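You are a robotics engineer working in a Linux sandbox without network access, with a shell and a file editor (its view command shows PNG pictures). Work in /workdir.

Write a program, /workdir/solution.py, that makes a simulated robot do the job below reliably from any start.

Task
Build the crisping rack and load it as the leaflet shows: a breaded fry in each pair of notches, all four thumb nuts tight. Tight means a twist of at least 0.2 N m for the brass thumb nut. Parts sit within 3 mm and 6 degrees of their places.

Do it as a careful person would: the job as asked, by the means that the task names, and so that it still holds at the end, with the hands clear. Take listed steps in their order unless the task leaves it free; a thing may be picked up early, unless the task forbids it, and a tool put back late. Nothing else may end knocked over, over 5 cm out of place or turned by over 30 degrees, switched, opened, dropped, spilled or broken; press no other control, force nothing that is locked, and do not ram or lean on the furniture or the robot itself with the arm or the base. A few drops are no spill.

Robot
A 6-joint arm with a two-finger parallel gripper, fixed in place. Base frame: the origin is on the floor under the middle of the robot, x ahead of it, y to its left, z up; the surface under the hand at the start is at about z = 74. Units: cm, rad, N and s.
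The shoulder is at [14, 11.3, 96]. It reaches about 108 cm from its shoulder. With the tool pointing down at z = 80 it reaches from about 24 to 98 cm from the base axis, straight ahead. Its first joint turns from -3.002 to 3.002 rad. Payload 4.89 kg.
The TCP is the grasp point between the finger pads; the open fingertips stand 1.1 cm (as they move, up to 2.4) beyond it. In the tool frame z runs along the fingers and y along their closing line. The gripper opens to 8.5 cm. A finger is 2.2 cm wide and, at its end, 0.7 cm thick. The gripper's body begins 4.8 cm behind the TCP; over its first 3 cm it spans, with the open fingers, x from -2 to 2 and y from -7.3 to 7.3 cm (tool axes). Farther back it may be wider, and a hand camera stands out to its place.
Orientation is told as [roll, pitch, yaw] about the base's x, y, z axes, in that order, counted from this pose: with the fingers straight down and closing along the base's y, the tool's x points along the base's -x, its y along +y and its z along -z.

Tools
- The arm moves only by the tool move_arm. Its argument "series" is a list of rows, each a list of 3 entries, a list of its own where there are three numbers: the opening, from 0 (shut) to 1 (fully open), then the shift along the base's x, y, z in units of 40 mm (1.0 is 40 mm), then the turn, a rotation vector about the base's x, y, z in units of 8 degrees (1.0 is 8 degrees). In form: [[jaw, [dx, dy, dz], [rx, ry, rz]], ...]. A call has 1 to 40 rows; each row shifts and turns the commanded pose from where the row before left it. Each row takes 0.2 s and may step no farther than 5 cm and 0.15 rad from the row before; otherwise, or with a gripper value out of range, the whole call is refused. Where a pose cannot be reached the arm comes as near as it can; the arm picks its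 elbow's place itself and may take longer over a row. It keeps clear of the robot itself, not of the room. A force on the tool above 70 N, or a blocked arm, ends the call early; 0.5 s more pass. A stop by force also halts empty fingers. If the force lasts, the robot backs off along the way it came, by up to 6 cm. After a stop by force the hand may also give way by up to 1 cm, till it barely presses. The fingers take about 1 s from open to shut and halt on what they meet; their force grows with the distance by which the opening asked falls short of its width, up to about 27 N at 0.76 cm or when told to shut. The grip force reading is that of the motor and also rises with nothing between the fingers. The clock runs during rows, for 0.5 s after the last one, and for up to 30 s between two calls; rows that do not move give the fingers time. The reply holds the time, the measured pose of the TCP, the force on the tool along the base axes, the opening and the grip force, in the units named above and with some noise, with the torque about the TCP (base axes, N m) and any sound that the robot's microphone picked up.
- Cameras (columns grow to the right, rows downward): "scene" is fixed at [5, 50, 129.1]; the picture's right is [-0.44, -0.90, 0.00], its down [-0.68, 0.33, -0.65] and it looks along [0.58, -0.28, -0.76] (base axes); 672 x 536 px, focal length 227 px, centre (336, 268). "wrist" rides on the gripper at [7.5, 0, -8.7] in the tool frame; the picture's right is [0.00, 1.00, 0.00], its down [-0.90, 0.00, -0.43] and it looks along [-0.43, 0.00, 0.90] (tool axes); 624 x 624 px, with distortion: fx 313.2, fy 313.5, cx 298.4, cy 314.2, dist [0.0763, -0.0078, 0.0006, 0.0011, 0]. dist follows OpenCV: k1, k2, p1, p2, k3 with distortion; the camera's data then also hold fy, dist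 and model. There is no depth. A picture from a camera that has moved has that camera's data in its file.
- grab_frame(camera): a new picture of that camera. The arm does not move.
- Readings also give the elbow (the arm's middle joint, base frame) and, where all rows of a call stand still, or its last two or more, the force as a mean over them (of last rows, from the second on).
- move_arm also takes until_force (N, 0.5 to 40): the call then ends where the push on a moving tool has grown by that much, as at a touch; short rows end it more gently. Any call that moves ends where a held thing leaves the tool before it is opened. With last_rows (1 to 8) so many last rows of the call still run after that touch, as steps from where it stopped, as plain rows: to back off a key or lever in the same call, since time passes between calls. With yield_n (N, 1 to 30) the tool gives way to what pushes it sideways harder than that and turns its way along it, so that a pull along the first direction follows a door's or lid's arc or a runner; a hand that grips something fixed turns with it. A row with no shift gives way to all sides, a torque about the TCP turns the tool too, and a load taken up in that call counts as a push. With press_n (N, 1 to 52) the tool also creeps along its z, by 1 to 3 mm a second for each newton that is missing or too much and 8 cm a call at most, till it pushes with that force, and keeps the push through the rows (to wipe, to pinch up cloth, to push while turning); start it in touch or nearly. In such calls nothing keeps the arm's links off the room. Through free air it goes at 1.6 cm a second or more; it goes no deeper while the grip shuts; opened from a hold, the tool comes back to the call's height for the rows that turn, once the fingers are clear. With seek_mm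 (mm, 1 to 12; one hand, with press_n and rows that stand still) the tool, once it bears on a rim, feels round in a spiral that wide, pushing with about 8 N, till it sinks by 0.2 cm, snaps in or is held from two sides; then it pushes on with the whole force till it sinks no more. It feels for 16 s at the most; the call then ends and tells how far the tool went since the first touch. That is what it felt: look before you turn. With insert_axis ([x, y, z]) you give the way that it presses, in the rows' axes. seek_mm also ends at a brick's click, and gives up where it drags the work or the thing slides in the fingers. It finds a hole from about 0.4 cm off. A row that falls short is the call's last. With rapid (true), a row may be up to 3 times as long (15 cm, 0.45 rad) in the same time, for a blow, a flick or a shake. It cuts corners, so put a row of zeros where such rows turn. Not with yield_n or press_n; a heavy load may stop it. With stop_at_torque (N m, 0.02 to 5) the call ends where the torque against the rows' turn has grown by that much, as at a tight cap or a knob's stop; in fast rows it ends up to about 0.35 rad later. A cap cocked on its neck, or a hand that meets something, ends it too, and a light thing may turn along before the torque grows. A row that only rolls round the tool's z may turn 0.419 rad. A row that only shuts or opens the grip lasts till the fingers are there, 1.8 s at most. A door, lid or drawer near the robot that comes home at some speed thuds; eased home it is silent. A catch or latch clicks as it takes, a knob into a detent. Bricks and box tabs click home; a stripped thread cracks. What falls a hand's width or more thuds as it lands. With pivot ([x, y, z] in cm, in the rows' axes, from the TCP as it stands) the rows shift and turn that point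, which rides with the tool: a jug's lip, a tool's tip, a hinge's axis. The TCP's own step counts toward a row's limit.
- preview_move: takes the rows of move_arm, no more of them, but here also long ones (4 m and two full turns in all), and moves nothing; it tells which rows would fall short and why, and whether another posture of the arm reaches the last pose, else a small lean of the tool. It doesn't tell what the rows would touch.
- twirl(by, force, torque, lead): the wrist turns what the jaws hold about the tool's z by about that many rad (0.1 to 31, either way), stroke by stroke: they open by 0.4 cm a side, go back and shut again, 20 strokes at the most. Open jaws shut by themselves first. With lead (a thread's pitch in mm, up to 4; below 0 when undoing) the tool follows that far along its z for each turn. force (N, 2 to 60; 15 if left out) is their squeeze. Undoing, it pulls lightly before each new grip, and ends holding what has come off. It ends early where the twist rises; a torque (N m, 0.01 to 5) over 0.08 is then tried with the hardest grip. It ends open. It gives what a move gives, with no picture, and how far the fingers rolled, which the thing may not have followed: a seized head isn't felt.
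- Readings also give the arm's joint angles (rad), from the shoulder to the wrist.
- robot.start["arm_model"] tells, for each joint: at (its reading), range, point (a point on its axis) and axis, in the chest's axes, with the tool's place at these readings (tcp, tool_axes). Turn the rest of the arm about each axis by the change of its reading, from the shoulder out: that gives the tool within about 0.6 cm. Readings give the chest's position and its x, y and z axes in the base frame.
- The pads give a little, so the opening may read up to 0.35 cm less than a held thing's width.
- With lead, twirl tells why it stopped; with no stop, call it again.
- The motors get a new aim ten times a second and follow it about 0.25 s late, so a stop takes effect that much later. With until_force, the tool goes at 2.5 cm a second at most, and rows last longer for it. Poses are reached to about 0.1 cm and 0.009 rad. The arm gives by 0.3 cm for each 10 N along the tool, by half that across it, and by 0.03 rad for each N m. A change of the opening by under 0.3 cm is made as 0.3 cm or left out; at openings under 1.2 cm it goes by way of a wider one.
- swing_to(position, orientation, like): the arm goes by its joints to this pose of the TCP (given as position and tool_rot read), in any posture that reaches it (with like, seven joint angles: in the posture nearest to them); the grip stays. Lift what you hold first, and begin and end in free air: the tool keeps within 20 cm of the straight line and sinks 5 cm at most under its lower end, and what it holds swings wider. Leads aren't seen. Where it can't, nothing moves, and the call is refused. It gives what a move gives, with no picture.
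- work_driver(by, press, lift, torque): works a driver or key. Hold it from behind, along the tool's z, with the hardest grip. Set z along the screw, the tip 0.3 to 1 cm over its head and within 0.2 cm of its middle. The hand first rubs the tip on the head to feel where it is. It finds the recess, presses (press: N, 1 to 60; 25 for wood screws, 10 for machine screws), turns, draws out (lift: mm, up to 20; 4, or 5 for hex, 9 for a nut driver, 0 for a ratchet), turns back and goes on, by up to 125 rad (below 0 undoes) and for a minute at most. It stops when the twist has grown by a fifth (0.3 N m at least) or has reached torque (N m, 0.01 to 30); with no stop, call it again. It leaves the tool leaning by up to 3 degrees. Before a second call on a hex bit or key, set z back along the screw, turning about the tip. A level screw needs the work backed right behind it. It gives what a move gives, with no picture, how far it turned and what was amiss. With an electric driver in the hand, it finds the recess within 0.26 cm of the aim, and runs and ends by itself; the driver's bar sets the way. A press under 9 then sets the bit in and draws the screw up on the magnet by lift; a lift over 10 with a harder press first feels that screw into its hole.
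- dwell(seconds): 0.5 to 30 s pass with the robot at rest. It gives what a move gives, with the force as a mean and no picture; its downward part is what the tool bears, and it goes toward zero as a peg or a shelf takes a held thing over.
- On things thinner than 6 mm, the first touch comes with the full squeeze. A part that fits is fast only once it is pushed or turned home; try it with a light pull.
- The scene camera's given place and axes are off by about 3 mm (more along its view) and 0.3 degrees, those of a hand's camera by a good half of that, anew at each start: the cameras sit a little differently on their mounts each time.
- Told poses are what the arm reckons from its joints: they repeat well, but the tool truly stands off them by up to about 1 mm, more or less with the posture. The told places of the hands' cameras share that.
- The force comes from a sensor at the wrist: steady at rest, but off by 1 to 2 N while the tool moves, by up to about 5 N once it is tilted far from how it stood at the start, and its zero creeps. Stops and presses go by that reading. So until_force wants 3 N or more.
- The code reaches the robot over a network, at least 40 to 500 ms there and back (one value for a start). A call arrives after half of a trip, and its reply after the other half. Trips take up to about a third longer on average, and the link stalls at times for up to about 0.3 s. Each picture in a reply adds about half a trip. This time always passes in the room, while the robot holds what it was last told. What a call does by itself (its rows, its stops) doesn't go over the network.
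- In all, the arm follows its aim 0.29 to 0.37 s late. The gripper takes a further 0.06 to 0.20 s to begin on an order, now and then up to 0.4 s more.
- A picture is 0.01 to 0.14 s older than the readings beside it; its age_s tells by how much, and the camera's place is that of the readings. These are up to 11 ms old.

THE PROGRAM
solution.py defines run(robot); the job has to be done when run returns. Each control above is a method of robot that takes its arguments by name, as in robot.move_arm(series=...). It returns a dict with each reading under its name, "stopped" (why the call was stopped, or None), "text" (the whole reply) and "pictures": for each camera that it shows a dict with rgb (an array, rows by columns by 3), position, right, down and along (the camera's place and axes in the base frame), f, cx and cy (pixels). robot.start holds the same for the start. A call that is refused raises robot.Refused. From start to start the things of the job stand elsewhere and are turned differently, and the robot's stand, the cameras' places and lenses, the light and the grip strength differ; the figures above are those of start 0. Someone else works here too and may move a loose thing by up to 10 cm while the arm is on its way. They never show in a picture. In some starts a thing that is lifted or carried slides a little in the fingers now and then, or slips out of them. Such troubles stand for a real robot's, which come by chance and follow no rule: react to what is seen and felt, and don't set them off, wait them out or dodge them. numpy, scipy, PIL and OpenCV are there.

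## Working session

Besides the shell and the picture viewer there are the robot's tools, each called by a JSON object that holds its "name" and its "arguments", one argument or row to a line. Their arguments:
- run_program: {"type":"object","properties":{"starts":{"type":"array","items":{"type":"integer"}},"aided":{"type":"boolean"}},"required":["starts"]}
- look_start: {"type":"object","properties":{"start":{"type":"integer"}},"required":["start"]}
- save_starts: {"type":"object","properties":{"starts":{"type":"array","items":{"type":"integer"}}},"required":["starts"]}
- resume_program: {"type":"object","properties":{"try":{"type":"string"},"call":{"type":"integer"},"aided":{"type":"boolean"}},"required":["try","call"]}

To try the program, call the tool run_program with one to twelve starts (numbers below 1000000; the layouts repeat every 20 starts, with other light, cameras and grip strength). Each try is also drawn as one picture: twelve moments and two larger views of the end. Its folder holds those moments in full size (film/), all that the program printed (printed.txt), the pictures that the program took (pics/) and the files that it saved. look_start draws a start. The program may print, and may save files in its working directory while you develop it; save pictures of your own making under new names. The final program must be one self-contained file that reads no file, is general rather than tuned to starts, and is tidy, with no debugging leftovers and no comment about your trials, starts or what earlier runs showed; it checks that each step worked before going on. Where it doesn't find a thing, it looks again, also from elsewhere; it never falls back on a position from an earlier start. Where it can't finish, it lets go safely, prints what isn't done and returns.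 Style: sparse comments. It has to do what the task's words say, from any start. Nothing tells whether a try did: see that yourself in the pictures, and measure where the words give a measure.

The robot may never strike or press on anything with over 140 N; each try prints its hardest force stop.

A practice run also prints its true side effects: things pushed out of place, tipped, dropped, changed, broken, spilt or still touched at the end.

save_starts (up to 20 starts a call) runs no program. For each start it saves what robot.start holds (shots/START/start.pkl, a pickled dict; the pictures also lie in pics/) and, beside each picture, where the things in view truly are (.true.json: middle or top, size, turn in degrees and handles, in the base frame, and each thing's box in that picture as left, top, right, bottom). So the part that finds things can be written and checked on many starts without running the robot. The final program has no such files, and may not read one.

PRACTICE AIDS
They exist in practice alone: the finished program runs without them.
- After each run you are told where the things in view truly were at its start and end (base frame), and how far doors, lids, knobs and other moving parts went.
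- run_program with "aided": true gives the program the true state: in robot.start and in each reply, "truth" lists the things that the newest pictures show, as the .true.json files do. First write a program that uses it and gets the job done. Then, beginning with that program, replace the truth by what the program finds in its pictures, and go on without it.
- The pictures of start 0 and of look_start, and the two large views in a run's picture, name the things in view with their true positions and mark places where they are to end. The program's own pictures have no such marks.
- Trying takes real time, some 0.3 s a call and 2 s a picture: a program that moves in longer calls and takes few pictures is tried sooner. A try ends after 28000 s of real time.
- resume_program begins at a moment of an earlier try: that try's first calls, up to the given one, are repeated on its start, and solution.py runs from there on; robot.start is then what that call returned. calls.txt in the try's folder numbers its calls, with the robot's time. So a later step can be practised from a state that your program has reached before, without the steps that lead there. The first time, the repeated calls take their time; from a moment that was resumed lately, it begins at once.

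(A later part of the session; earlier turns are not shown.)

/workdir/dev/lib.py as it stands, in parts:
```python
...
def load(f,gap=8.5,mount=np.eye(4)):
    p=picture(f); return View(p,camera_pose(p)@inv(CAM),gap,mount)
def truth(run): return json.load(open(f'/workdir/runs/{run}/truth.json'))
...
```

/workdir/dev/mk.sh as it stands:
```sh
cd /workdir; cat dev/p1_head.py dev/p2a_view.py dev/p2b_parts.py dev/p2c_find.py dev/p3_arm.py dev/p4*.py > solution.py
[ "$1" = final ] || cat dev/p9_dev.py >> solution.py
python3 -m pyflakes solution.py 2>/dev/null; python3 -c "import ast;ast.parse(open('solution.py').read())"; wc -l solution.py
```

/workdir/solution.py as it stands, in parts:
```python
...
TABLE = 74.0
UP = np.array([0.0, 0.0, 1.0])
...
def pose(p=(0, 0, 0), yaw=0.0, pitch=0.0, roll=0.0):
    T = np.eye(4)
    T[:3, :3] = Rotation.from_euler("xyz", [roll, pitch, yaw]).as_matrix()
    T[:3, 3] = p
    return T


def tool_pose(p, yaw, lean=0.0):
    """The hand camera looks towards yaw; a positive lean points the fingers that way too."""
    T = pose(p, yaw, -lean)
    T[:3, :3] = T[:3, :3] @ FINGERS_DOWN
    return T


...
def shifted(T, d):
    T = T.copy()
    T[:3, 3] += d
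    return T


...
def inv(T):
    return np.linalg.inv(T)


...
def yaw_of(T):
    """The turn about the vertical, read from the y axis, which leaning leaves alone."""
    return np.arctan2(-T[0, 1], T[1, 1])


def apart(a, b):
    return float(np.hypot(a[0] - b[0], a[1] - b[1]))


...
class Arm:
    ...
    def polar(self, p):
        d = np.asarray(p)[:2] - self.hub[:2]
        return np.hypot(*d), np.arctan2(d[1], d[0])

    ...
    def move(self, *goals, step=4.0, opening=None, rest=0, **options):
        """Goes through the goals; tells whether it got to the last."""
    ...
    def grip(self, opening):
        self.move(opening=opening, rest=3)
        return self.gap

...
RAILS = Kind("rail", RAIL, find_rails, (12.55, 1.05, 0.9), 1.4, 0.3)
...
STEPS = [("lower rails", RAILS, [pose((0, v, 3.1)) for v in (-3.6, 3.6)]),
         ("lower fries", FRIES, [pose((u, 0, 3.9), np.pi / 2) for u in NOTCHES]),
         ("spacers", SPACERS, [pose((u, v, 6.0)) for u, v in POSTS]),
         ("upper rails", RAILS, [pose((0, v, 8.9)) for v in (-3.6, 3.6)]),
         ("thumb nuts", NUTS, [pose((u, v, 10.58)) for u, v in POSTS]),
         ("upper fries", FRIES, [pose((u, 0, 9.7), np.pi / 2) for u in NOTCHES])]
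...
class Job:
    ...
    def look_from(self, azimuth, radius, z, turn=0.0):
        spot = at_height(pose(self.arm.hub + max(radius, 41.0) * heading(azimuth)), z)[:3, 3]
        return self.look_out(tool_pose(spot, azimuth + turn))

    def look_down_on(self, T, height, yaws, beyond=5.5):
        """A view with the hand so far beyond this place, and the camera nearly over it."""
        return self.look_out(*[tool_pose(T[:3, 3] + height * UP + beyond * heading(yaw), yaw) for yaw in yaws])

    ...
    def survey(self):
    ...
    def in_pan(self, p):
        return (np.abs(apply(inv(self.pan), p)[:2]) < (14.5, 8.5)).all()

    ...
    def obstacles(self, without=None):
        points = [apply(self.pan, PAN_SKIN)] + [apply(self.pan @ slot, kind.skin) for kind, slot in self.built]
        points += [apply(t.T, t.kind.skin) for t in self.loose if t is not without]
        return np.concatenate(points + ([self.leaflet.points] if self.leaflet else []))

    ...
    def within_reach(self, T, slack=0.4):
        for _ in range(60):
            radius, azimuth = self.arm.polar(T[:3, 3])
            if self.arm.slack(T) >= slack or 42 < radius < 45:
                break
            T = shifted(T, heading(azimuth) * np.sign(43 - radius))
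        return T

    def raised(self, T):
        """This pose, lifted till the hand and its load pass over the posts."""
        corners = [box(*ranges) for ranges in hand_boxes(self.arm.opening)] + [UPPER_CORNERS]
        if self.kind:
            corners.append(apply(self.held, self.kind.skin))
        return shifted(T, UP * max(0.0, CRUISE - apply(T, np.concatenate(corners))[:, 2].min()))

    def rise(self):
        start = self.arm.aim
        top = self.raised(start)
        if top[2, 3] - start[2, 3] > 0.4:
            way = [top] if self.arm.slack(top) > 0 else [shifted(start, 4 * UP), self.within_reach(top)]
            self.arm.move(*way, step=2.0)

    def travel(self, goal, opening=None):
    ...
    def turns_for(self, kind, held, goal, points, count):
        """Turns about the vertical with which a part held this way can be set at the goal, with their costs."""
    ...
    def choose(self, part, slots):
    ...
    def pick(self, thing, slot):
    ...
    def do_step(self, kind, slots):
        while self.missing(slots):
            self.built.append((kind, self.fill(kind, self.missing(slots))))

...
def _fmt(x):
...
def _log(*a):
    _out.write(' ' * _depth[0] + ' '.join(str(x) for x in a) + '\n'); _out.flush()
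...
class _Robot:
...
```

```bash
cd /workdir; sed -n 331,620p dev/p4_job.py; cat dev/p9_dev.py dev/loglib.py dev/show.py
```

```text
            if min(self.arm.slack(T), self.arm.slack(at_height(T, CRUISE + 4.5))) > 0 and clear > 0.1:
                sideways = count == 4 and abs(np.cos(turn)) > 0.5 and kind.round
                options.append((self.arm.strain(T) + sideways + 2 * max(0, 0.6 - clear), turn))
        return sorted(options)

    def grasp_for(self, thing, slot):
        """The cost, pose, opening and tip of the best grasp that also serves at this place, or None."""
        kind, points = thing.kind, self.obstacles(thing)
        for group in grasps(thing):
            options, turns = [], {}
            for T, tip in group:
                if min(self.arm.slack(T), self.arm.slack(shifted(T, 4.5 * UP))) < 0.2:
                    continue
                lean = round(lean_of(T), 2)
                if lean not in turns:
                    held = inv(T) @ pose(thing.place, yaw_of(T))
                    turns[lean] = [(0, 0)] if kind.becomes else self.turns_for(kind, held, self.pan @ slot, points, 4)
                failures = sum(apart(F[:3, 3], T[:3, 3]) < 1.5 and abs(F[:3, 1] @ T[:3, 1]) > 0.8 for F in self.failed)
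                for gap in (kind.width + 1.5, kind.width + 0.8) if turns[lean] else ():
                    clear = self.clearance(T, gap, points)
                    if clear > 0.1:
                        cost = 8 * abs(lean) + self.arm.strain(T) + 3 * max(0, 1.2 - clear) - 1.8 * gap + 4 * failures
                        options.append((cost + turns[lean][0][0], T, gap, tip))
            for option in sorted(options, key=lambda o: o[0]):
                if all(self.clearance(shifted(option[1], z * UP), option[2], points) > 0 for z in (2, 4, 7)):
                    return option
        return None

    def choose(self, part, slots):
        options = []
        for thing in [t for t in self.loose if t.kind.part is part]:
            def distance(slot):
                return apart(thing.place, (self.pan @ slot)[:3, 3])
            for slot in sorted(slots, key=distance) if part.round else slots:
                grasp = self.grasp_for(thing, slot)
                if grasp:
                    options.append((grasp[0] + 0.03 * distance(slot) + (thing.sightings < 2), thing, slot))
                    break
        return min(options, key=lambda o: o[0])[1:] if options else (None, None)

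    def let_go(self):
        self.arm.grip(self.kind.width + 1.0)
        self.kind = self.held = None

    def examine(self, thing):
        """Finds from two sides how a part lies that seems to have fallen over; tells whether it is such a part."""
        azimuth = self.arm.polar(thing.place)[1]
        views = [self.look_down_on(thing.T, 13, azimuth + np.array(turns), 1.5).past(self.solids())
                 for turns in ((0, np.pi), (1.6, -1.6))]
        foot = thing.place - UP * thing.kind.half[2]
        fits = [(*fit(views, kind.outlines, pose(foot + UP * kind.half[2], yaw), FLAT * [1, 1, 0, 0, 0, 3], 0.6), kind)
                for kind in KINDS if kind.part is thing.kind.part for yaw in ALL_ROUND[::24 if kind.round else 2]]
        thing.T, support, seen, thing.kind = max(fits, key=lambda f: f[1])
        if support > 0.68 and seen > 0.4:
            return True
        self.lookalikes.append(thing.place)
        return False

    def close_in(self, thing, slot):
        """Hovers over the part and measures it from there; gives the grasp, or None if it has gone."""
        grasp = self.grasp_for(thing, slot)
        for _ in range(4):
            if thing.kind.becomes:
                return self.grasp_for(thing, slot) if self.examine(thing) else None
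            if grasp is None:
                break
            _, T, gap, _ = grasp
            self.travel(self.within_reach(self.raised(tool_pose(T[:3, 3], yaw_of(T), max(-0.3, lean_of(T))))), gap)
            before, view = thing.place, self.look()
            if thing not in self.take_stock(view, thing.kind.part):
                T, support, seen = fit([view], thing.kind.outlines, thing.T, FLAT, 0.5)
                if support < 0.62 or seen < 0.4:
                    break
                thing.T = T
            grasp = self.grasp_for(thing, slot)
            if apart(before, thing.place) < 0.7 and not thing.kind.becomes:
                return grasp
        return None

    def take_hold(self, kind, gap):
        """Shuts on the part, and a little further each time that a soft one gives way."""
        for more in (0.0, 0.12, 0.24) if kind.squeeze else (0.0,):
            width, force = self.arm.grip(kind.squeeze - more), self.arm.reply["grip_force"]
            if -0.45 < width - kind.width < 0.25 and 1.5 < force and (force < 15 or not kind.squeeze) and not self.arm.dropped:
                return True
            self.arm.grip(gap)
        return False

    def pick(self, thing, slot):
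        self.last_try = thing.place
        grasp = self.close_in(thing, slot)
        self.loose.remove(thing)
        if grasp is None:
            return False
        kind, (_, T, gap, tip) = thing.kind, grasp
        if np.abs(T[:3, :3] - self.arm.aim[:3, :3]).max() > 0.1:
            self.travel(self.within_reach(self.raised(T)), gap)
        over = shifted(T, UP * (2 * kind.half[2] - kind.toe + 1.0))
        way = [shifted(over, 2 * UP)] * (apart(over[:3, 3], self.arm.aim[:3, 3]) > 2)
        if not self.arm.move(*way, over, step=2.0, opening=gap) or self.lower(T, 4.0) > 0.25 or not self.take_hold(kind, gap):
            self.failed.append(T)
            return False
        if not self.in_pan(thing.place):
            self.spots.append((kind.part, thing.T))
        self.kind, self.taken_at = kind.becomes if tip else kind, T
        backwards = self.kind.becomes and not tip and T[:3, 1] @ thing.T[:3, 1] < 0
        self.held = inv(self.arm.measured) @ pose(thing.place, yaw_of(self.arm.measured) + np.pi * bool(backwards), tip)
        self.held[1, 3] = 0.0
        return True

    def put_down(self):
        """Sets the held part on the table, at a roomy place where a part has lain; a fallen one, so that it can be tipped."""
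        kind, points, options = self.kind, self.obstacles(), []
        others = cKDTree(points)
        for part, spot in self.spots:
            spot = at_height(spot, kind.level)
            room = others.query(apply(spot, kind.skin))[0].min()
            if room > 0.5 and (part is kind.part or kind.half[0] <= 2 and part is not FRIES):
                cost = 0.3 * abs(self.arm.polar(spot[:3, 3])[0] - 56) + 0.05 * apart(spot[:3, 3], self.arm.aim[:3, 3])
                for more, turn in self.turns_for(kind, self.held, spot, points, 12):
                    grasp = kind.becomes and self.grasp_for(Thing(kind, spot @ pose(yaw=turn)), None)
                    if not kind.becomes or grasp and grasp[3]:
                        options.append((cost + more - min(room, 10), spot @ pose(yaw=turn) @ inv(self.held)))
                        break
        for goal in [goal for _, goal in sorted(options, key=lambda o: o[0])[:3]] + [self.taken_at]:
            self.travel(self.within_reach(self.raised(goal)))
            if not self.arm.dropped and self.arm.move(shifted(goal, 5 * UP), step=2.0):
                if self.lower(shifted(goal, -0.3 * UP), 3.5) < 0.9:
                    break
            if self.arm.dropped:
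                break
        self.let_go()

    def line_up(self, slot, turn):
        """Hovers over the place and measures the pan and the held part there; gives the tool's pose at the seat."""
        for _ in range(4):
            seat = self.pan @ slot @ pose(yaw=turn) @ inv(self.held)
            # From a little way back, a held fry hides the one below it.
            hover = self.raised(shifted(seat, -3.5 * heading(yaw_of(seat))) if self.kind is FRIES else seat)
            self.travel(hover)
            if self.arm.dropped:
                return None
            view = self.look()
            if not self.see_held(view):
                return None
            if not self.follow_pan(view):
                self.spot_pan()
                continue
            before, seat = seat, self.pan @ slot @ pose(yaw=turn) @ inv(self.held)
            if np.abs(seat - before)[:3, :3].max() < 0.1 and apart(seat[:3, 3], before[:3, 3]) < 1.2:
                return seat
        return None

    def lay(self, seat):
        return self.arm.move(at_height(seat, self.arm.aim[2, 3] - 0.5)) and self.lower(shifted(seat, 0.08 * UP), 3.5) < 0.4

    def thread_on(self, slot, seat, seek):
        """Lowers a rail, spacer or nut over the tips of the posts, till it bears on its seat or on the thread."""
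        rest = 0.6 * (self.kind is NUTS)
        drop = POST_TOP + self.kind.half[2] - slot[2, 3] - rest + 0.5
        goal = shifted(seat, UP * (rest - 0.5))
        if not self.arm.move(shifted(goal, UP * (drop + 0.5)), step=1.0, rest=1):
            return False
        short = self.lower(goal, 8.0)
        if seek and short > max(drop - 0.6, 0.9) and not self.arm.dropped:
            self.arm.move(rest=4, press_n=6.0, seek_mm=3.0)
            self.arm.forget()
            if self.arm.measured[2, 3] < goal[2, 3] + drop - 0.4:
                short = self.lower(at_height(self.arm.aim, goal[2, 3]), 8.0)
        if 0.9 < short < drop - 0.45 and not self.arm.dropped:
            short = self.lower(at_height(self.arm.aim, goal[2, 3]), 14.0)
        return short < 0.9 and (self.arm.reply["stopped"] is not None or self.arm.reply["ft_force"][2] > 3)

    def tighten(self, slot):
        """Runs the nut down and tightens it. A nut that binds at once is taken off again."""
        nut = self.arm.aim @ self.held
        square = grasp_pose(NUTS, at_height(self.pan @ slot, nut[2, 3] + 0.1), yaw_of(self.arm.aim), 0.0)
        if np.linalg.norm((square - self.arm.aim)[:3, 3]) > 0.3 or abs(lean_of(self.arm.aim)) > 0.04:
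            self.arm.grip(NUTS.width + 1.0)
            self.arm.move(shifted(square, 0.5 * UP), square, step=0.5)
        turned = 0.0
        for _ in range(7):
            rolled, stopped = self.arm.twirl(by=25.0, torque=0.3, lead=1.0)
            turned += rolled
            if self.arm.gap < NUTS.width - 0.5:
                return False
            if stopped:
                if turned > 20:
                    return True
                self.arm.twirl(by=-turned - 8.0, torque=0.5, lead=-1.0)
                return False
        raise Trouble("a thumb nut doesn't come tight")

    def place(self, slot):
        kind = self.kind
        turns = self.turns_for(kind, self.held, self.pan @ slot, self.obstacles(), 4)
        for attempt in range(4 if turns else 0):
            seat = self.line_up(slot, turns[0][1])
            if seat is None or self.clearance(seat, kind.width + 1.0, self.obstacles()) < 0:
                break
            done = self.lay(seat) if kind is FRIES else self.thread_on(slot, seat, attempt > 0)
            if self.arm.dropped:
                break
            if done and (kind is not NUTS or self.tighten(slot)):
                self.let_go()
                return True
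        return False

    def check(self, kind, slot, view=None):
        """Tells whether the part sits in its place. One that sits badly is noted as loose again."""
        goal, found = self.pan @ slot, None
        for height, turn in ((11, 0), (15, np.pi / 2)) if view is None else ((0, 0), (11, 0), (15, np.pi / 2)):
            if height:
                view = self.look_down_on(goal, height, yaw_of(goal) + turn + np.array([0, np.pi]))
            good, T = self.seated(view, kind, slot)
            if good:
                return True
            found = T if found is None else found
        if kind is NUTS:
            raise Trouble("a thumb nut that felt tight isn't seen in its place")
        if found is not None:
            self.loose.append(Thing(kind, found))
        return False

    def fill(self, part, slots):
        """Puts one part in one of these places, and gives that place."""
        for _ in range(16):
            thing, slot = self.choose(part, slots)
            if thing is None:
                if not self.search(part):
                    raise Trouble(f"no {part.name} is to be seen where the hand can take it")
                continue
            if self.pick(thing, slot) and thing.kind is part and self.place(slot):
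                self.rise()
                if self.check(part, slot, None if part is FRIES else self.look()):
                    return slot
            elif self.kind and not self.arm.dropped and self.arm.gap > part.width - 0.5:
                self.put_down()
            self.kind = self.held = None
            self.last_try = self.arm.aim[:3, 3]
            self.search(part, everywhere=False)
        raise Trouble(f"a {part.name} would not go into its place")

    def missing(self, slots):
        return [slot for slot in slots if not any(slot is filled for _, filled in self.built)]

    def do_step(self, kind, slots):
        while self.missing(slots):
            self.built.append((kind, self.fill(kind, self.missing(slots))))

    def build(self):
        self.survey()
        for _, kind, slots in STEPS:
            self.do_step(kind, slots)
        for _ in range(3):
            view = self.look_down_on(self.pan, 25, yaw_of(self.pan) + np.array([-0.5, 0.5]) * np.pi)
            self.built = [(kind, slot) for kind, slot in self.built if slot[2, 3] < 9 or self.check(kind, slot, view)]
            if not self.missing(STEPS[-1][2]):
                return
            self.do_step(*STEPS[-1][1:])

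    def withdraw(self):
        if self.kind:
            self.put_down()
        radius, azimuth = self.arm.polar(self.arm.aim[:3, 3])
        spot = at_height(pose(self.arm.hub + np.clip(radius, 45, 60) * heading(azimuth)), TABLE + 32)[:3, 3]
        self.travel(tool_pose(spot, azimuth), FULL_GAP)


def run(robot):
    job = Job(robot)
    for stage in (job.build, job.withdraw):
        try:
            stage()
        except (Trouble, robot.Refused) as trouble:
            print("Stopped:", trouble)
    undone = [f"{len(job.missing(slots))} of the {name}" for name, _, slots in STEPS if job.missing(slots)]
    print("Not done: " + ", ".join(undone) if undone else "The rack is built, tightened and loaded.")


import time as _time, json as _json, traceback as _tb
_out = open('log.txt', 'w')
_depth = [0]
def _fmt(x):
    if isinstance(x, np.ndarray) and x.shape == (4, 4):
        e = Rotation.from_matrix(x[:3, :3] @ (FINGERS_DOWN if x[2, 2] < 0 else np.eye(3))).as_euler('xyz')
        return '<%.2f %.2f %.2f|%.3f %.3f %.3f>' % (*x[:3, 3], *e)
    if isinstance(x, np.bool_): return str(bool(x))
    if isinstance(x, Thing): return '%s%s' % (x.kind.name, _fmt(x.T))
    if isinstance(x, Kind): return x.name
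    if isinstance(x, View): return 'view'
    if isinstance(x, (float, np.floating)): return '%.2f' % x
    if isinstance(x, (list, tuple)): return '(' + ' '.join(_fmt(y) for y in x[:6]) + ')'
    if isinstance(x, np.ndarray): return np.array2string(x, precision=2, suppress_small=True)[:70]
    return str(x)[:60]
def _log(*a):
    _out.write(' ' * _depth[0] + ' '.join(str(x) for x in a) + '\n'); _out.flush()
def _wrap(cls, name, extra=None, enter=False):
    if not hasattr(cls, name): return
    f = getattr(cls, name)
    def g(self, *a, **k):
        if enter: _log('>', name, *map(_fmt, a))
        _depth[0] += enter
        try: r = f(self, *a, **k)
        finally: _depth[0] -= enter
        _log('<' if enter else '=', name, *([] if enter else map(_fmt, a)), *([k] if k else []), '->', _fmt(r), extra(self) if extra else '')
        return r
    setattr(cls, name, g)
_spent = {}; _known = []
class _Robot:
    def __init__(self, robot): self.r = robot; self.n = 0; self.start = robot.start; self.Refused = robot.Refused; self.pic = 0
    def __getattr__(self, name):
        def call(**k):
            self.n += 1
            t0 = _time.time()
            r = getattr(self.r, name)(**k)
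            _spent[name] = _spent.get(name, 0) + _time.time() - t0
            if name == 'twirl' and 'fingers rolled' not in r: _log('KEYS', list(r))
            if name == 'grab_frame':
                _log('#%d' % self.n, 'picture', k['camera'])
                T = r.get('truth') or []
                if isinstance(T, dict): T = T.get('things') or [x for v in T.values() for x in (v.get('things', []) if isinstance(v, dict) else v)]
                for t in T:
                    key = np.array(t['centre'] + [t['tilt'] / 10])
                    if not any(n == t['name'] and np.abs(key - c).max() < 0.15 for n, c in _known):
                        _known.append((t['name'], key))
                        if self.n > 21: _log('TRUE', t['name'], t['centre'], t['yaw'], t['tilt'])
            elif 'position' in r:
                o = {a: b for a, b in k.items() if a != 'series'}
                notes = [l for l in r['text'].split('\n') if not l.startswith(('time', 'position', 'tool_rot', 'ft_force', 'torque', 'finger_gap', 'grip_force', 'joint', 'elbow', 'chest', 'mean'))]
                _log('#%d' % self.n, name, len(k.get('series', [])), o or '', 't', r['time'], r['position'], r['tool_rot'], 'F', r['ft_force'], 'gap', r['finger_gap'], r['grip_force'], ' | '.join(notes)[:330])
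            return r
        return call
_fit = fit
_last = [None]
def fit(*a):
    r = _fit(*a); _last[0] = r
    return r
_best = best_fit
def best_fit(*a):
    r = _best(*a); _last[0] = r
    return r
_sup = lambda j: 'sup %.2f seen %.2f' % _last[0][1:]
for _n in ('fill', 'pick', 'place', 'survey', 'search', 'spot_pan', 'thread_on', 'put_down', 'line_up', 'tighten', 'put_back', 'stand_up', 'check', 'lay', 'withdraw'): _wrap(Job, _n, enter=True)
_wrap(Job, 'see_held', lambda j: _sup(j) + ' held ' + _fmt(j.held) + ' at ' + _fmt(j.arm.measured @ j.held))
_wrap(Job, 'follow_pan', lambda j: _sup(j) + ' ' + _fmt(j.pan)); _wrap(Job, 'seated', _sup); _wrap(Job, 'lower'); _wrap(Job, 'choose'); _wrap(Job, 'close_in'); _wrap(Job, 'examine')
_take = Job.take_stock
def _t(self, *a, **k):
    r = _take(self, *a, **k); _log('stock', len(r), 'of', ''.join(sorted(t.kind.name[0] for t in self.loose if not t.kind.becomes)), *[_fmt(t) for t in r if t.kind.becomes]); return r
Job.take_stock = _t
_survey = Job.survey
def _s(self):
    _survey(self); _log('mount', _fmt(self.mount), 'pan', _fmt(self.pan), 'leaflet', self.leaflet and _fmt(self.leaflet.frame))
    import pickle; pickle.dump((self.mount, self.pan, self.camera), open('cal.pkl', 'wb'))
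    for t in self.loose: _log('  ', _fmt(t), t.sightings)
Job.survey = _s
_run = run
def run(robot):
    t = _time.time()
    try: _run(_Robot(robot))
    except Exception: _log(_tb.format_exc()); print(_tb.format_exc()[-600:])
    _log('real', _time.time() - t, _spent, _time.process_time())
import re
def pics(run):
    """[(call, file, gap, following log lines)] for the wrist pictures of a run."""
    L=open(f'/workdir/runs/{run}/log.txt').read().split('\n'); F=files(run)[1:]; out=[]; gap=8.5
    for i,l in enumerate(L):
        m=re.search(r' gap ([\d.]+)',l)
        if m and '#' in l: gap=float(m[1])
        m=re.match(r' *#(\d+) picture wrist',l)
        if m:
            nxt=[]
            for x in L[i+1:]:
                if x.strip().startswith('#'): break
                nxt.append(x.strip())
            out.append((int(m[1]),F[len(out)] if len(out)<len(F) else None,gap,nxt))
    return out
def parse(s,tool=False):
    v=[float(x) for x in s.strip('<>').replace('|',' ').split()]
    T=pose(v[:3],v[5],v[4],v[3])
    if tool: T[:3,:3]=T[:3,:3]@FINGERS_DOWN
    return T
def poses(l): return re.findall(r'<-?\d[^<>]*\|[^<>]*>',l)
def cal(run): return pickle.load(open(f'/workdir/runs/{run}/cal.pkl','rb'))
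def view_at(run,call):
    M,pan,cam=cal(run)
    c,f,gap,nxt=[p for p in pics(run) if p[0]==call][0]
    p=picture(f); return View(p,camera_pose(p)@inv(cam),gap,M),nxt
exec(open('/workdir/dev/lib.py').read()); exec(open('/workdir/dev/loglib.py').read())
# usage: show.py cols run:call[:x,y,z[:halfpx]] ...
ims=[]
for a in sys.argv[2:]:
    p=a.split(':'); v=view_at(p[0],int(p[1]))[0]; im=canvas(v,1)
    if len(p)>2:
        c=v.project(np.array([float(x) for x in p[2].split(',')])); h=int(p[3]) if len(p)>3 else 60
        im=cv2.resize(cv2.getRectSubPix(im,(2*h,2*h),tuple(map(float,c))),(480,480),interpolation=cv2.INTER_CUBIC)
    else: im=cv2.resize(im,(480,480),interpolation=cv2.INTER_AREA)
    cv2.putText(im,p[0][4:]+' #'+p[1],(5,18),0,0.6,(0,255,0),1); ims.append(im)
sheet(ims,int(sys.argv[1]))
```

```bash
cd /workdir; grep -n "#17[0-9] " runs/025_start203/log.txt | head -3; awk '/#168 /{f=1} f{print}' runs/025_start203/log.txt | cut -c1-210 | head -90; cat dev/lib.py | head -60
```

```text
434:  #170 picture wrist
437:  #171 move_arm 7  t 324.9 [29.6, 35.29, 79.19] [-0.004, 0.002, -0.667] F [0.9, 0.3, 0.6] gap 2.88 0.0 
438:  #172 move_arm 5 {'until_force': 4.0} t 326.6 [29.59, 35.28, 76.66] [-0.002, 0.0, -0.667] F [0.4, 0.1, 0.3] gap 2.88 0.0 
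 #168 picture wrist
 > check spacer <-11.50 3.60 6.00|0.000 0.000 0.000> view
  = follow_pan view -> True sup 0.97 seen 0.52 <70.95 26.30 74.00|0.000 0.000 2.362>
  = seated view spacer <-11.50 3.60 6.00|0.000 0.000 0.000> -> (True <76.59 15.64 80.19|0.000 0.000 2.362>) sup 0.70 seen 1.00
 < check -> True 
< fill -> <-11.50 3.60 6.00|0.000 0.000 0.000> 
> fill rail (<0.00 -3.60 8.90|0.000 0.000 0.000> <0.00 3.60 8.90|0.000 0.000 0.000>)
 = choose rail (<0.00 -3.60 8.90|0.000 0.000 0.000> <0.00 3.60 8.90|0.000 0.000 0.000>) -> (rail<29.60 35.27 74.90|0.000 0.000 2.475> <0.00 -3.60 8.90|0.000 0.000 0.000>) 
 > pick rail<29.60 35.27 74.90|0.000 0.000 2.475> <0.00 -3.60 8.90|0.000 0.000 0.000>
  #169 move_arm 21  t 322.6 [29.63, 35.24, 88.87] [-0.002, 0.0, -0.667] F [1.3, -0.2, 0.0] gap 2.88 0.1 
  #170 picture wrist
  stock 1 of ffffrrtttt
  = close_in rail<29.58 35.28 74.90|0.000 0.000 -0.668> <0.00 -3.60 8.90|0.000 0.000 0.000> -> (-4.41 <29.58 35.28 76.72|0.000 0.000 -0.668> 2.90 0.00) 
  #171 move_arm 7  t 324.9 [29.6, 35.29, 79.19] [-0.004, 0.002, -0.667] F [0.9, 0.3, 0.6] gap 2.88 0.0 
  #172 move_arm 5 {'until_force': 4.0} t 326.6 [29.59, 35.28, 76.66] [-0.002, 0.0, -0.667] F [0.4, 0.1, 0.3] gap 2.88 0.0 
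  = lower <29.58 35.28 76.72|0.000 0.000 -0.668> 4.00 -> 0.00 
  #173 move_arm 3  t 328.5 [29.58, 35.28, 76.66] [-0.002, 0.002, -0.667] F [0.3, 0.2, 1.0] gap 1.4 32.3 
 < pick -> True 
 > place <0.00 -3.60 8.90|0.000 0.000 0.000>
  > line_up <0.00 -3.60 8.90|0.000 0.000 0.000> 3.14
   #174 move_arm 8  t 330.1 [29.57, 35.27, 85.4] [-0.002, 0.0, -0.667] F [1.2, 0.8, 0.0] gap 0.0 26.1 stopped in row 6: the held thing left the tool; the commanded pose is now the measured one
  < line_up -> None 
 < place -> False 
 > search rail
  #175 move_arm 2  t 331.2 [29.56, 35.25, 88.93] [-0.002, 0.0, -0.667] F [0.7, -0.2, -0.3] gap 0.0 25.8 
  #176 move_arm 15  t 334.9 [31.71, 38.6, 94.95] [-0.002, -0.002, 0.984] F [0.8, 0.4, -0.5] gap 8.52 0.1 
  #177 picture wrist
  stock 0 of ffffrtttt
  #178 move_arm 21  t 340.1 [29.47, 35.18, 101.89] [-0.002, 0.004, -2.899] F [1.0, 0.4, -0.2] gap 8.52 0.1 
  #179 picture wrist
  stock 2 of ffffrtttt
 < search {'everywhere': False} -> False 
 = choose rail (<0.00 -3.60 8.90|0.000 0.000 0.000> <0.00 3.60 8.90|0.000 0.000 0.000>) -> (rail<42.39 29.96 74.90|0.000 0.000 -0.753> <0.00 -3.60 8.90|0.000 0.000 0.000>) 
 > pick rail<42.39 29.96 74.90|0.000 0.000 -0.753> <0.00 -3.60 8.90|0.000 0.000 0.000>
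  #180 move_arm 35  t 348.4 [42.39, 29.87, 87.47] [0.005, 0.002, -0.752] F [0.8, 0.3, 0.8] gap 2.92 0.1 
  #181 picture wrist
  stock 2 of ffffrtttt
  = close_in rail<42.39 29.96 74.90|0.000 0.000 -0.753> <0.00 -3.60 8.90|0.000 0.000 0.000> -> (-4.47 <42.39 29.96 76.72|0.000 0.000 -0.753> 2.90 0.00) 
  #182 move_arm 6  t 350.5 [42.39, 29.89, 79.17] [0.003, 0.002, -0.752] F [0.8, 0.4, -0.1] gap 2.92 0.0 
  #183 move_arm 5 {'until_force': 4.0} t 351.9 [42.43, 29.9, 78.19] [0.003, 0.003, -0.752] F [1.1, 0.3, 1.2] gap 2.92 0.0 stopped in row 4: the force on the tool changed by as much as was asked; the commanded p
  = lower <42.39 29.96 76.72|0.000 0.000 -0.753> 4.00 -> 1.47 
 < pick -> False 
 > search rail
  #184 move_arm 7  t 354.0 [42.36, 29.87, 88.9] [0.005, 0.002, -0.752] F [0.6, 0.7, -0.3] gap 2.92 0.1 
  #185 move_arm 14  t 357.5 [45.41, 32.48, 95.09] [0.0, 0.0, 0.689] F [0.3, 0.6, -0.3] gap 8.52 0.0 
  #186 picture wrist
  stock 3 of ffffrtttt
 < search {'everywhere': False} -> True 
 = choose rail (<0.00 -3.60 8.90|0.000 0.000 0.000> <0.00 3.60 8.90|0.000 0.000 0.000>) -> (rail<42.38 29.95 74.90|0.000 0.000 -0.752> <0.00 -3.60 8.90|0.000 0.000 0.000>) 
 > pick rail<42.38 29.95 74.90|0.000 0.000 -0.752> <0.00 -3.60 8.90|0.000 0.000 0.000>
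  #187 move_arm 14  t 361.3 [42.35, 29.91, 87.63] [-0.001, 0.005, -0.752] F [1.0, 0.2, 0.9] gap 2.92 0.1 
  #188 picture wrist
  stock 2 of ffffrtttt
  = close_in rail<42.38 29.97 74.90|0.000 0.000 -0.753> <0.00 -3.60 8.90|0.000 0.000 0.000> -> (-0.47 <42.38 29.97 76.72|0.000 0.000 -0.753> 2.90 0.00) 
  #189 move_arm 6  t 363.4 [42.41, 29.91, 79.24] [0.004, 0.002, -0.75] F [0.7, 0.4, 0.8] gap 2.92 0.1 
  #190 move_arm 6 {'until_force': 4.0} t 364.9 [42.42, 29.93, 78.2] [0.002, 0.003, -0.75] F [0.9, 0.0, 1.5] gap 2.92 0.1 stopped in row 5: the force on the tool changed by as much as was asked; the commanded po
  = lower <42.38 29.97 76.72|0.000 0.000 -0.753> 4.00 -> 1.48 
 < pick -> False 
 > search rail
  #191 move_arm 7  t 367.0 [42.37, 29.91, 88.86] [0.004, 0.002, -0.75] F [0.8, 0.0, -0.1] gap 2.92 0.1 
  #192 move_arm 14  t 370.5 [45.42, 32.5, 95.0] [0.004, 0.0, 0.688] F [0.3, 0.3, -0.5] gap 8.52 0.0 
  #193 picture wrist
  stock 4 of ffffrtttt
 < search {'everywhere': False} -> True 
 = choose rail (<0.00 -3.60 8.90|0.000 0.000 0.000> <0.00 3.60 8.90|0.000 0.000 0.000>) -> (rail<42.38 29.94 74.90|0.000 0.000 -0.752> <0.00 -3.60 8.90|0.000 0.000 0.000>) 
 > pick rail<42.38 29.94 74.90|0.000 0.000 -0.752> <0.00 -3.60 8.90|0.000 0.000 0.000>
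  #194 move_arm 14  t 374.3 [42.4, 29.95, 87.56] [-0.004, 0.0, -0.75] F [0.7, 0.3, 0.6] gap 2.88 0.1 
  #195 picture wrist
  stock 2 of ffffrtttt
  = close_in rail<42.39 29.96 74.90|0.000 0.000 -0.753> <0.00 -3.60 8.90|0.000 0.000 0.000> -> (3.53 <42.39 29.96 76.72|0.000 0.000 -0.753> 2.90 0.00) 
  #196 move_arm 6  t 376.4 [42.39, 29.94, 79.19] [-0.004, 0.0, -0.75] F [1.0, 0.7, 0.1] gap 2.88 0.1 
  #197 move_arm 5 {'until_force': 4.0} t 377.8 [42.43, 29.98, 78.16] [-0.005, 0.002, -0.75] F [0.6, -0.3, 0.7] gap 2.88 0.4 stopped in row 4: the force on the tool changed by as much as was asked; the commanded
  = lower <42.39 29.96 76.72|0.000 0.000 -0.753> 4.00 -> 1.44 
 < pick -> False 
 > search rail
  #198 move_arm 7  t 379.9 [42.35, 29.93, 88.94] [-0.004, 0.0, -0.75] F [0.9, 0.3, -0.4] gap 2.88 0.1 
  #199 move_arm 14  t 383.4 [45.43, 32.53, 95.04] [-0.002, -0.004, 0.689] F [0.2, 0.1, -0.2] gap 8.52 0.0 
  #200 picture wrist
  stock 4 of ffffrtttt
 < search {'everywhere': False} -> True 
 = choose rail (<0.00 -3.60 8.90|0.000 0.000 0.000> <0.00 3.60 8.90|0.000 0.000 0.000>) -> (rail<42.38 29.93 74.90|0.000 0.000 -0.752> <0.00 -3.60 8.90|0.000 0.000 0.000>) 
 > pick rail<42.38 29.93 74.90|0.000 0.000 -0.752> <0.00 -3.60 8.90|0.000 0.000 0.000>
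  #201 move_arm 14  t 387.3 [42.33, 29.96, 87.58] [-0.003, 0.0, -0.751] F [0.3, 0.9, 0.2] gap 2.96 0.1 
  #202 picture wrist
  stock 2 of ffffrtttt
  = close_in rail<42.37 29.97 74.90|0.000 0.000 -0.753> <0.00 -3.60 8.90|0.000 0.000 0.000> -> (7.53 <42.37 29.97 76.72|0.000 0.000 -0.753> 2.90 0.00) 
  #203 move_arm 6  t 389.4 [42.41, 29.96, 79.25] [-0.003, 0.0, -0.751] F [1.0, 0.0, 0.3] gap 2.96 0.0 
  #204 move_arm 6 {'until_force': 4.0} t 390.9 [42.42, 29.99, 78.18] [-0.003, 0.0, -0.751] F [1.3, 0.0, 0.7] gap 2.96 0.0 stopped in row 5: the force on the tool changed by as much as was asked; the commanded p
  = lower <42.37 29.97 76.72|0.000 0.000 -0.753> 4.00 -> 1.46 
 < pick -> False 
import glob, json, pickle, sys, time, os
import numpy as np, cv2
np.set_printoptions(precision=3,suppress=True,linewidth=170)
for _f in sorted(glob.glob('/workdir/dev/p[12]*.py')): exec(compile(open(_f).read(),_f,'exec'))
def picture(f):
    d=json.load(open(f.replace('.png','.json'))); d['rgb']=cv2.imread(f)[:,:,::-1].copy(); return d
def files(run): return sorted(glob.glob(f'/workdir/runs/{run}/pics/*_wrist.png'),key=lambda f:int(f.split('/')[-1].split('_')[0]))
_s=pickle.load(open('/workdir/shots/0/start.pkl','rb'))
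_T=pose(_s['position'],*_s['tool_rot'][::-1]); _T[:3,:3]=_T[:3,:3]@FINGERS_DOWN
CAM=inv(_T)@camera_pose(_s['pictures']['wrist'])
def load(f,gap=8.5,mount=np.eye(4)):
    p=picture(f); return View(p,camera_pose(p)@inv(CAM),gap,mount)
def truth(run): return json.load(open(f'/workdir/runs/{run}/truth.json'))
def true_pan(run):
    t=[t for t in truth(run) if t['name']=='drip pan'][0]; return pose(t['centre'][:2]+[74.0],np.radians(t['yaw']))
def canvas(v,k=2): return cv2.resize(v.rgb.clip(0,255).astype(np.uint8)[:,:,::-1],None,fx=k,fy=k,interpolation=cv2.INTER_CUBIC)
def dots(im,px,k=2,c=(0,255,0),r=1):
    for p in np.reshape(px,(-1,2)):
        if np.all(np.abs(p)<5000): cv2.circle(im,tuple(int(round(((q+.5)*k-.5)*8)) for q in p),r*8,c,-1,cv2.LINE_AA,3)
def draw(im,v,outlines,T,k=2,c=(0,255,0),r=1):
    for o in outlines:
        P=o.trace(v,T)[0]
        if len(P): dots(im,v.project(apply(T,P)),k,c,r)
def sheet(ims,cols,f='/workdir/dev/a.jpg'):
    ims=list(ims)
    while len(ims)%cols: ims.append(ims[0]*0)
    cv2.imwrite(f,np.vstack([np.hstack(ims[i:i+cols]) for i in range(0,len(ims),cols)]),[1,92])
SURVEYS=[f'008_start{s}' for s in (7,8,11,13,18,19,4,12)]
def survey(run):
    V=[load(f) for f in files(run)[1:]]
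    M,pan,ok=calibrate(V,true_pan(run)); return V,M,pan,ok
def true_things(run,name):
    return [pose(t['centre'],np.radians(t['yaw']+(90 if 'fry' in name else 0))) for t in truth(run) if t['name']==name]
```

```bash
cd /workdir; python3 dev/show.py 3 025_start203:170 025_start203:177 025_start203:179 025_start203:181 025_start203:186 025_start203:188; sed -n 1,30p runs/025_start203/log.txt | grep rail;  grep -n "  rail<" runs/025_start203/log.txt | head
```

```text
41:   rail<76.61 43.74 74.90|0.000 0.000 2.327> 6
46:   rail<47.40 43.92 74.90|0.000 0.000 -0.921> 2
47:   rail<42.40 29.96 74.90|0.000 0.000 -0.752> 3
53:   rail<29.60 35.27 74.90|0.000 0.000 2.475> 1
```

View /workdir/dev/a.jpg

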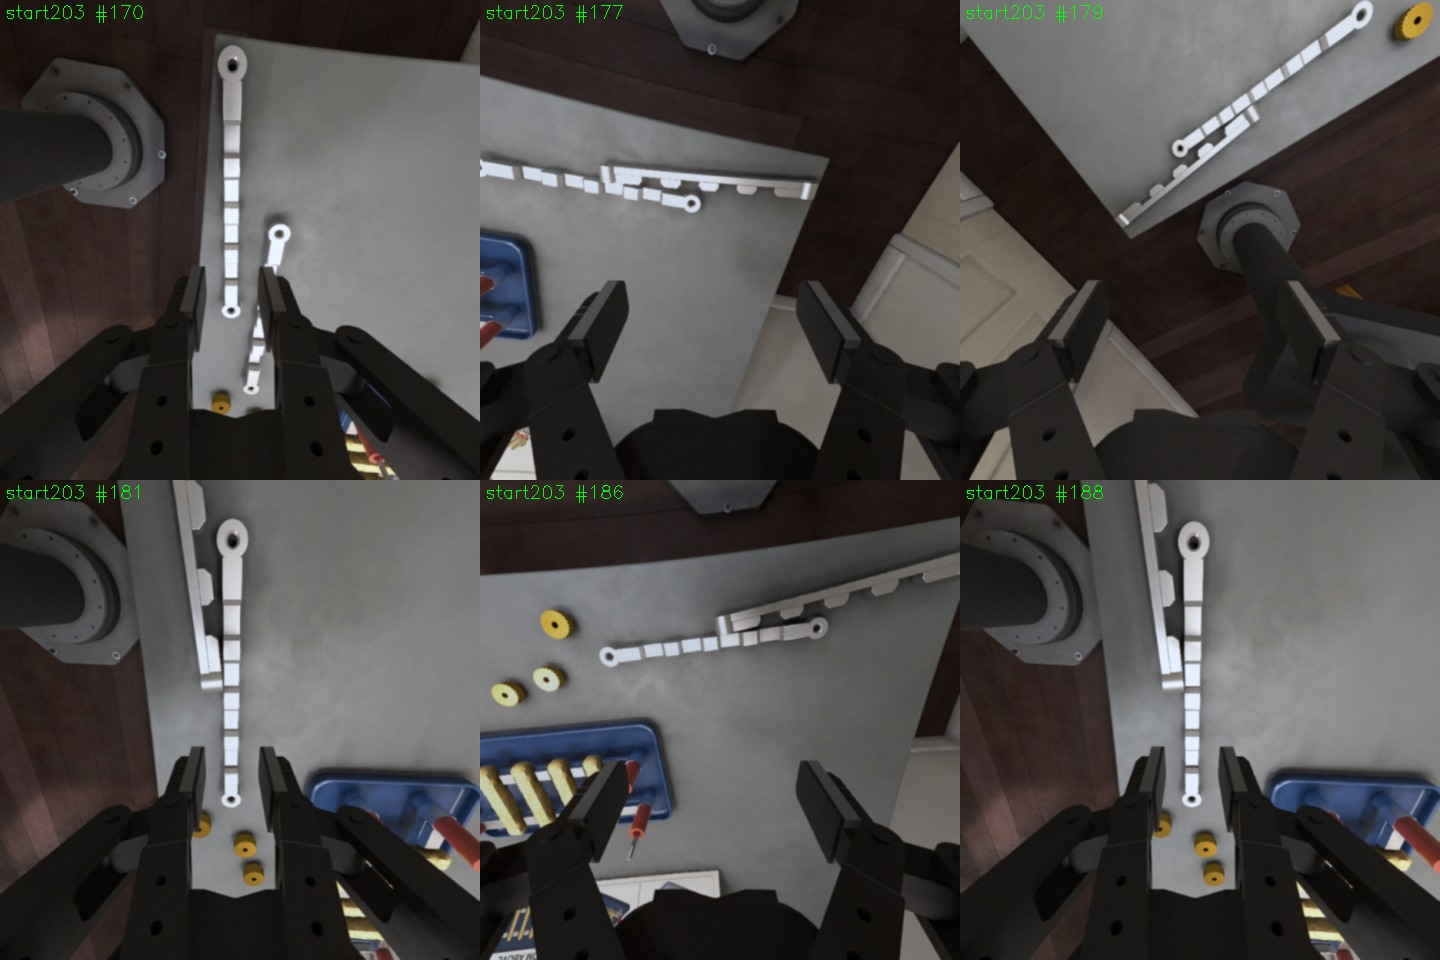

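```bash
cd /workdir; python3 - <<'E'
import glob,re
for f in sorted(glob.glob('runs/*/log.txt')):
    L=open(f).read().split('\n'); kind=None
    for i,l in enumerate(L):
        m=re.match(r' *> pick (\D+)<',l)
        if m: kind=m[1]; pl=l
        if 'left the tool' in l and kind=='rail':
            print(f.split('/')[1], pl.strip()[:50], l.strip()[:75])
            for x in L[i+1:i+40]:
                if 'close_in' in x or '> pick' in x or 'TRUE' in x: print('     ',x.strip()[:120])
                if 'close_in' in x: break
E
cat dev/exp5.py; cat dev/rec.sh; cat dev/quick.py
```

```text
009_start4 > pick rail<16.12 41.81 74.90|0.000 0.000 2.311> < #194 move_arm 8  t 429.0 [16.09, 41.92, 85.57] [-0.002, -0.002, 2.316] F [-
      > pick rail<16.17 41.90 74.90|0.000 0.000 -0.831> <0.00 3.60 8.90|0.000 0.000 0.000>
018_start102 > pick rail<35.31 49.15 74.90|0.000 0.000 2.340> < #38 move_arm 8  t 92.0 [35.28, 49.18, 86.78] [-0.004, 0.002, 2.341] F [-0.1
      TRUE notched rail [35.4, 49.3, 74.9] -46.0 0
      > pick rail<28.09 41.13 74.90|0.000 0.000 2.379> <0.00 3.60 3.10|0.000 0.000 0.000>
      = close_in rail<28.09 41.09 74.90|0.000 0.000 2.378> <0.00 3.60 3.10|0.000 0.000 0.000> -> (-4.32 <28.09 41.09 76.72|0.0
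022_start10 > pick rail<22.76 30.73 74.90|0.000 0.000 -0.995>  #190 move_arm 8  t 427.4 [22.68, 30.63, 85.53] [0.0, 0.0, 2.147] F [0.0, 0.
      > pick rail<22.55 30.62 74.90|0.000 0.000 2.147> <0.00 3.60 8.90|0.000 0.000 0.000>
      = close_in rail<22.55 30.58 74.90|0.000 0.000 2.147> <0.00 3.60 8.90|0.000 0.000 0.000> -> (-4.37 <22.55 30.58 76.72|0.0
022_start14 > pick rail<46.30 54.24 74.90|0.000 0.000 2.353> < #39 move_arm 12  t 81.3 [67.88, 31.28, 89.32] [0.005, -0.002, -0.894] F [0.
      > pick rail<36.94 45.08 74.90|0.000 0.000 2.443> <0.00 3.60 3.10|0.000 0.000 0.000>
      = close_in rail<36.95 45.08 74.90|0.000 0.000 -0.700> <0.00 3.60 3.10|0.000 0.000 0.000> -> (-4.31 <36.95 45.08 76.72|0.
025_start203 > pick rail<29.60 35.27 74.90|0.000 0.000 2.475> < #174 move_arm 8  t 330.1 [29.57, 35.27, 85.4] [-0.002, 0.0, -0.667] F [1.2,
      > pick rail<42.39 29.96 74.90|0.000 0.000 -0.753> <0.00 -3.60 8.90|0.000 0.000 0.000>
      = close_in rail<42.39 29.96 74.90|0.000 0.000 -0.753> <0.00 -3.60 8.90|0.000 0.000 0.000> -> (-4.47 <42.39 29.96 76.72|0

def _upset(job, thing, becomes, tips, toe=0.2):
    k = thing.kind
    thing.kind = Kind("fake", k.outlines, k.finder, k.half, k.width, toe, becomes=becomes, tips=tips)
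    job.close_in = lambda t, s: job.grasp_for(t, s)
    ok = job.pick(thing, None)
    del job.close_in
    if ok: job.put_down()
    job.kind = job.held = None; job.last_try = job.arm.aim[:3, 3]
    job.search(k.part, everywhere=False)
def _build(job):
    job.survey()
    job.spots += [(t.kind, t.T) for t in job.loose]
    def near(kind):
        c = sorted([t for t in job.loose if t.kind is kind], key=lambda t: abs(job.arm.polar(t.place)[0] - 50))
        for t in c:
            job.last_try = t.place
            if job.close_in(t, STEPS[4][2][0] if kind.part is NUTS else STEPS[2][2][0]) and t.kind is kind: return t
    R = [(t, QUARTER) for t in ALL_ROUND]
    _log('UPSET edge'); _upset(job, near(NUTS), NUTS_ON_EDGE, R)
    for _ in range(3):
        t = near(NUTS_ON_EDGE)
        if t: _log('UPSET upturned'); _upset(job, t, UPTURNED_NUTS, [(0, -QUARTER), (np.pi, QUARTER)])
    _log('UPSET leaning'); _upset(job, near(NUTS), LEANING_NUTS, [(t, 0.73) for t in ALL_ROUND])
    for _ in range(8):
        bad = [t for t in job.loose if t.kind.becomes]
        _log('BAD', *map(_fmt, bad))
        if not bad: break
        part = bad[0].kind.part
        if job.pick(bad[0], STEPS[4 if part is NUTS else 2][2][0]): job.put_down()
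        job.kind = job.held = None; job.last_try = job.arm.aim[:3, 3]
        job.search(part, everywhere=False)
Job.build = _build
for r in "$@"; do echo == $r; awk '/^UPSET edge/{f=1} f' runs/$r/log.txt | grep -E "UPSET|BAD|^ stock|< pick.*False|= lower.*3.50|left the|reach|examine|Error" | sed -E 's/; the commanded.*//; s/the force on the tool changed.*/force/; s/ t [0-9.]+ / /; s/0.000 0.000 //g; s/ffffffffrrrr//' | cut -c1-130; done
def _quick(self, slot):
    return True
Job.tighten = _quick
_seated = Job.seated
def _s2(self, view, kind, slot):
    return _seated(self, view, kind, shifted(slot, 0.6 * UP) if kind is NUTS else slot)
Job.seated = _s2
```

```bash
cd /workdir; python3 dev/show.py 3 022_start14:41 022_start14:43 025_start203:186:31,37,75:150; python3 - <<'E'
import json
t=json.load(open('/workdir/runs/022_start14/truth.json'))
print(type(t), len(t)); 
for x in t[:3]: print(x)
E
ls runs/022_start14; cat runs/025_start203/truth.json | head -c 600
```

```text
cal.pkl
calls.txt
film
film.png
log.txt
pics
printed.txt
solution.pyTraceback (most recent call last):
  File "<stdin>", line 2, in <module>
FileNotFoundError: [Errno 2] No such file or directory: '/workdir/runs/022_start14/truth.json'
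cat: runs/025_start203/truth.json: No such file or directory
```

View /workdir/dev/a.jpg

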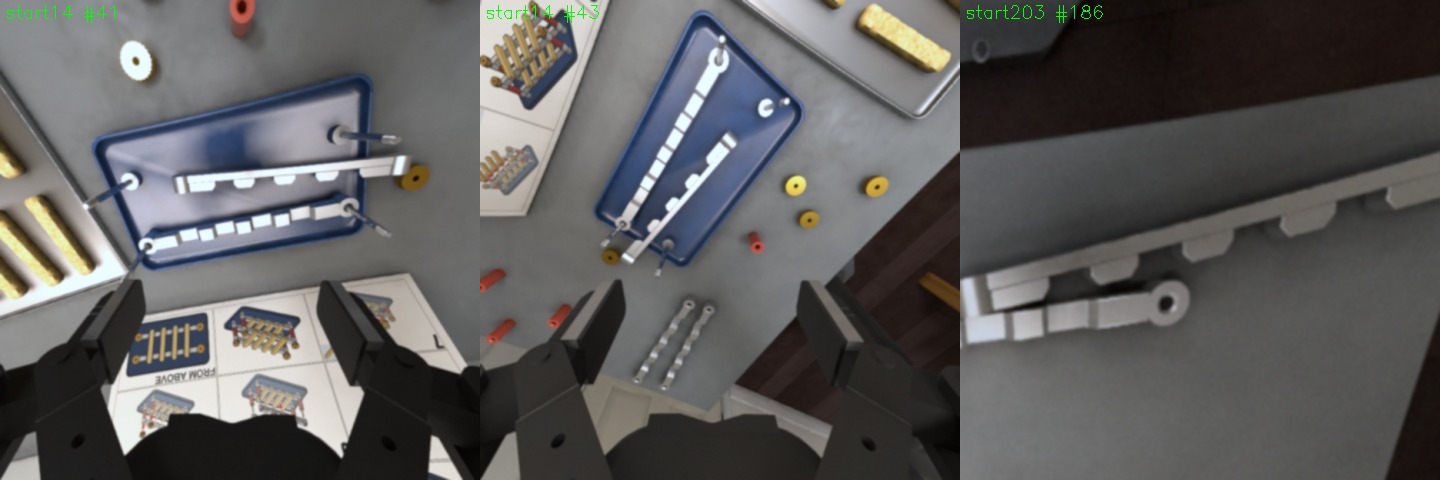

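```bash
cd /workdir; mkdir -p dev/bak2; cp dev/p*.py dev/bak2/; cat > dev/exp7.py <<'E'

import pickle as _pk
def _build(job):
    rng = np.random.default_rng(int(abs(job.robot.start["position"][0]) * 1000) + 7)
    job.survey()
    mode = int(rng.integers(4))
    _log('MODE', mode)
    if mode >= 2:
        job.do_step(*STEPS[0][1:])
        job.do_step(*STEPS[1][1:])
    if mode == 3:
        job.do_step(*STEPS[2][1:])
    data = []
    for n in range(4):
        job.loose = [t for t in job.loose if t.kind is not RAILS or not job.in_pan(t.place)]
        thing, slot = job.choose(RAILS, STEPS[3][2])
        if thing is None or not job.pick(thing, slot):
            continue
        start = job.arm.aim
        job.rise()
        over_pan = (mode >= 1 and n == 0)
        if over_pan:
            turns = job.turns_for(RAILS, job.held, job.pan @ slot, job.obstacles(), 4)
            seat = job.pan @ pose((rng.uniform(-7, 7), rng.uniform(-7, 7), 9), rng.uniform(-0.5, 0.5) + turns[0][1]) @ inv(job.held)
            job.travel(job.raised(job.within_reach(seat)))
        else:
            T = shifted(start, UP * rng.uniform(6, 9)) @ pose(roll=rng.choice([-1, 1]) * rng.uniform(0.3, 0.75))
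            T = pose(T[:3, 3], rng.uniform(-0.25, 0.25)) @ pose(-T[:3, 3]) @ T
            job.arm.move(T, step=2.0)
        job.arm.grip(5.0)
        job.kind = job.held = None
        here = job.arm.aim
        job.arm.move(tool_pose(here[:3, 3] + 3 * UP, yaw_of(here)))
        r, a = job.arm.polar(here[:3, 3])
        calls = []
        for spot in [(a, r + 4, TABLE + 21, 0.0), (a, r, TABLE + 28, 2.4), (a + 0.2, r + 8, TABLE + 30, 0.0), (a - 0.1, r - 5, TABLE + 24, -1.5)]:
            job.look_from(*spot); calls.append(job.robot.n)
        truth = [t for t in _truth[0] if 'rail' in t['name']]
        data.append(dict(calls=calls, truth=truth, here=here, built=[(k.name, s) for k, s in job.built], pan=job.pan))
        _log('DROP', over_pan, _fmt(here), [(t['centre'], t['yaw'], t['tilt']) for t in truth])
        odd = [t for t in truth if apart(t['centre'], here[:3, 3]) < 18 and (t['tilt'] > 2 or over_pan and job.in_pan(t['centre']))]
        if odd:
            t = min(odd, key=lambda t: apart(t['centre'], here[:3, 3]) - t['tilt'])
            T = pose(t['centre'], np.radians(t['yaw']))
            more = []
            for turn in (0, np.pi / 2):
                job.look_down_on(T, 15, yaw_of(T) + turn + np.array([0, np.pi]), 1.5); more.append(job.robot.n)
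            data[-1].update(close=more, odd=t)
        _pk.dump(data, open('drops.pkl', 'wb'))
Job.build = _build
_truth = [[]]
_ga = _Robot.__getattr__
def _ga2(self, name):
    f = _ga(self, name)
    def call(**k):
        r = f(**k)
        if name == 'grab_frame':
            T = r.get('truth') or []
            if isinstance(T, dict): T = T.get('things') or [x for v in T.values() for x in (v.get('things', []) if isinstance(v, dict) else v)]
            _truth[0] = [t for t in _truth[0] if self.n - t['n'] < 9 and not any(u['name'] == t['name'] and apart(u['centre'], t['centre']) < 0.3 for u in T)] + [dict(t, n=self.n) for t in T]
        return r
    return call
_Robot.__getattr__ = _ga2
E
sh dev/mk.sh; cp solution.py dev/working.py; cat dev/exp7.py >> solution.py; python3 - <<'E'
import pickle,numpy as np
for s in range(20):
    st=pickle.load(open(f'/workdir/shots/{s}/start.pkl','rb'))
    print(s, int(np.random.default_rng(int(abs(st["position"][0]) * 1000) + 7).integers(4)),end='; ')
E
```

```text
1432 solution.py
0 3; 1 1; 2 3; 3 3; 4 2; 5 2; 6 3; 7 0; 8 1; 9 0; 10 0; 11 3; 12 3; 13 3; 14 0; 15 1; 16 3; 17 1; 18 3; 19 3; 
```

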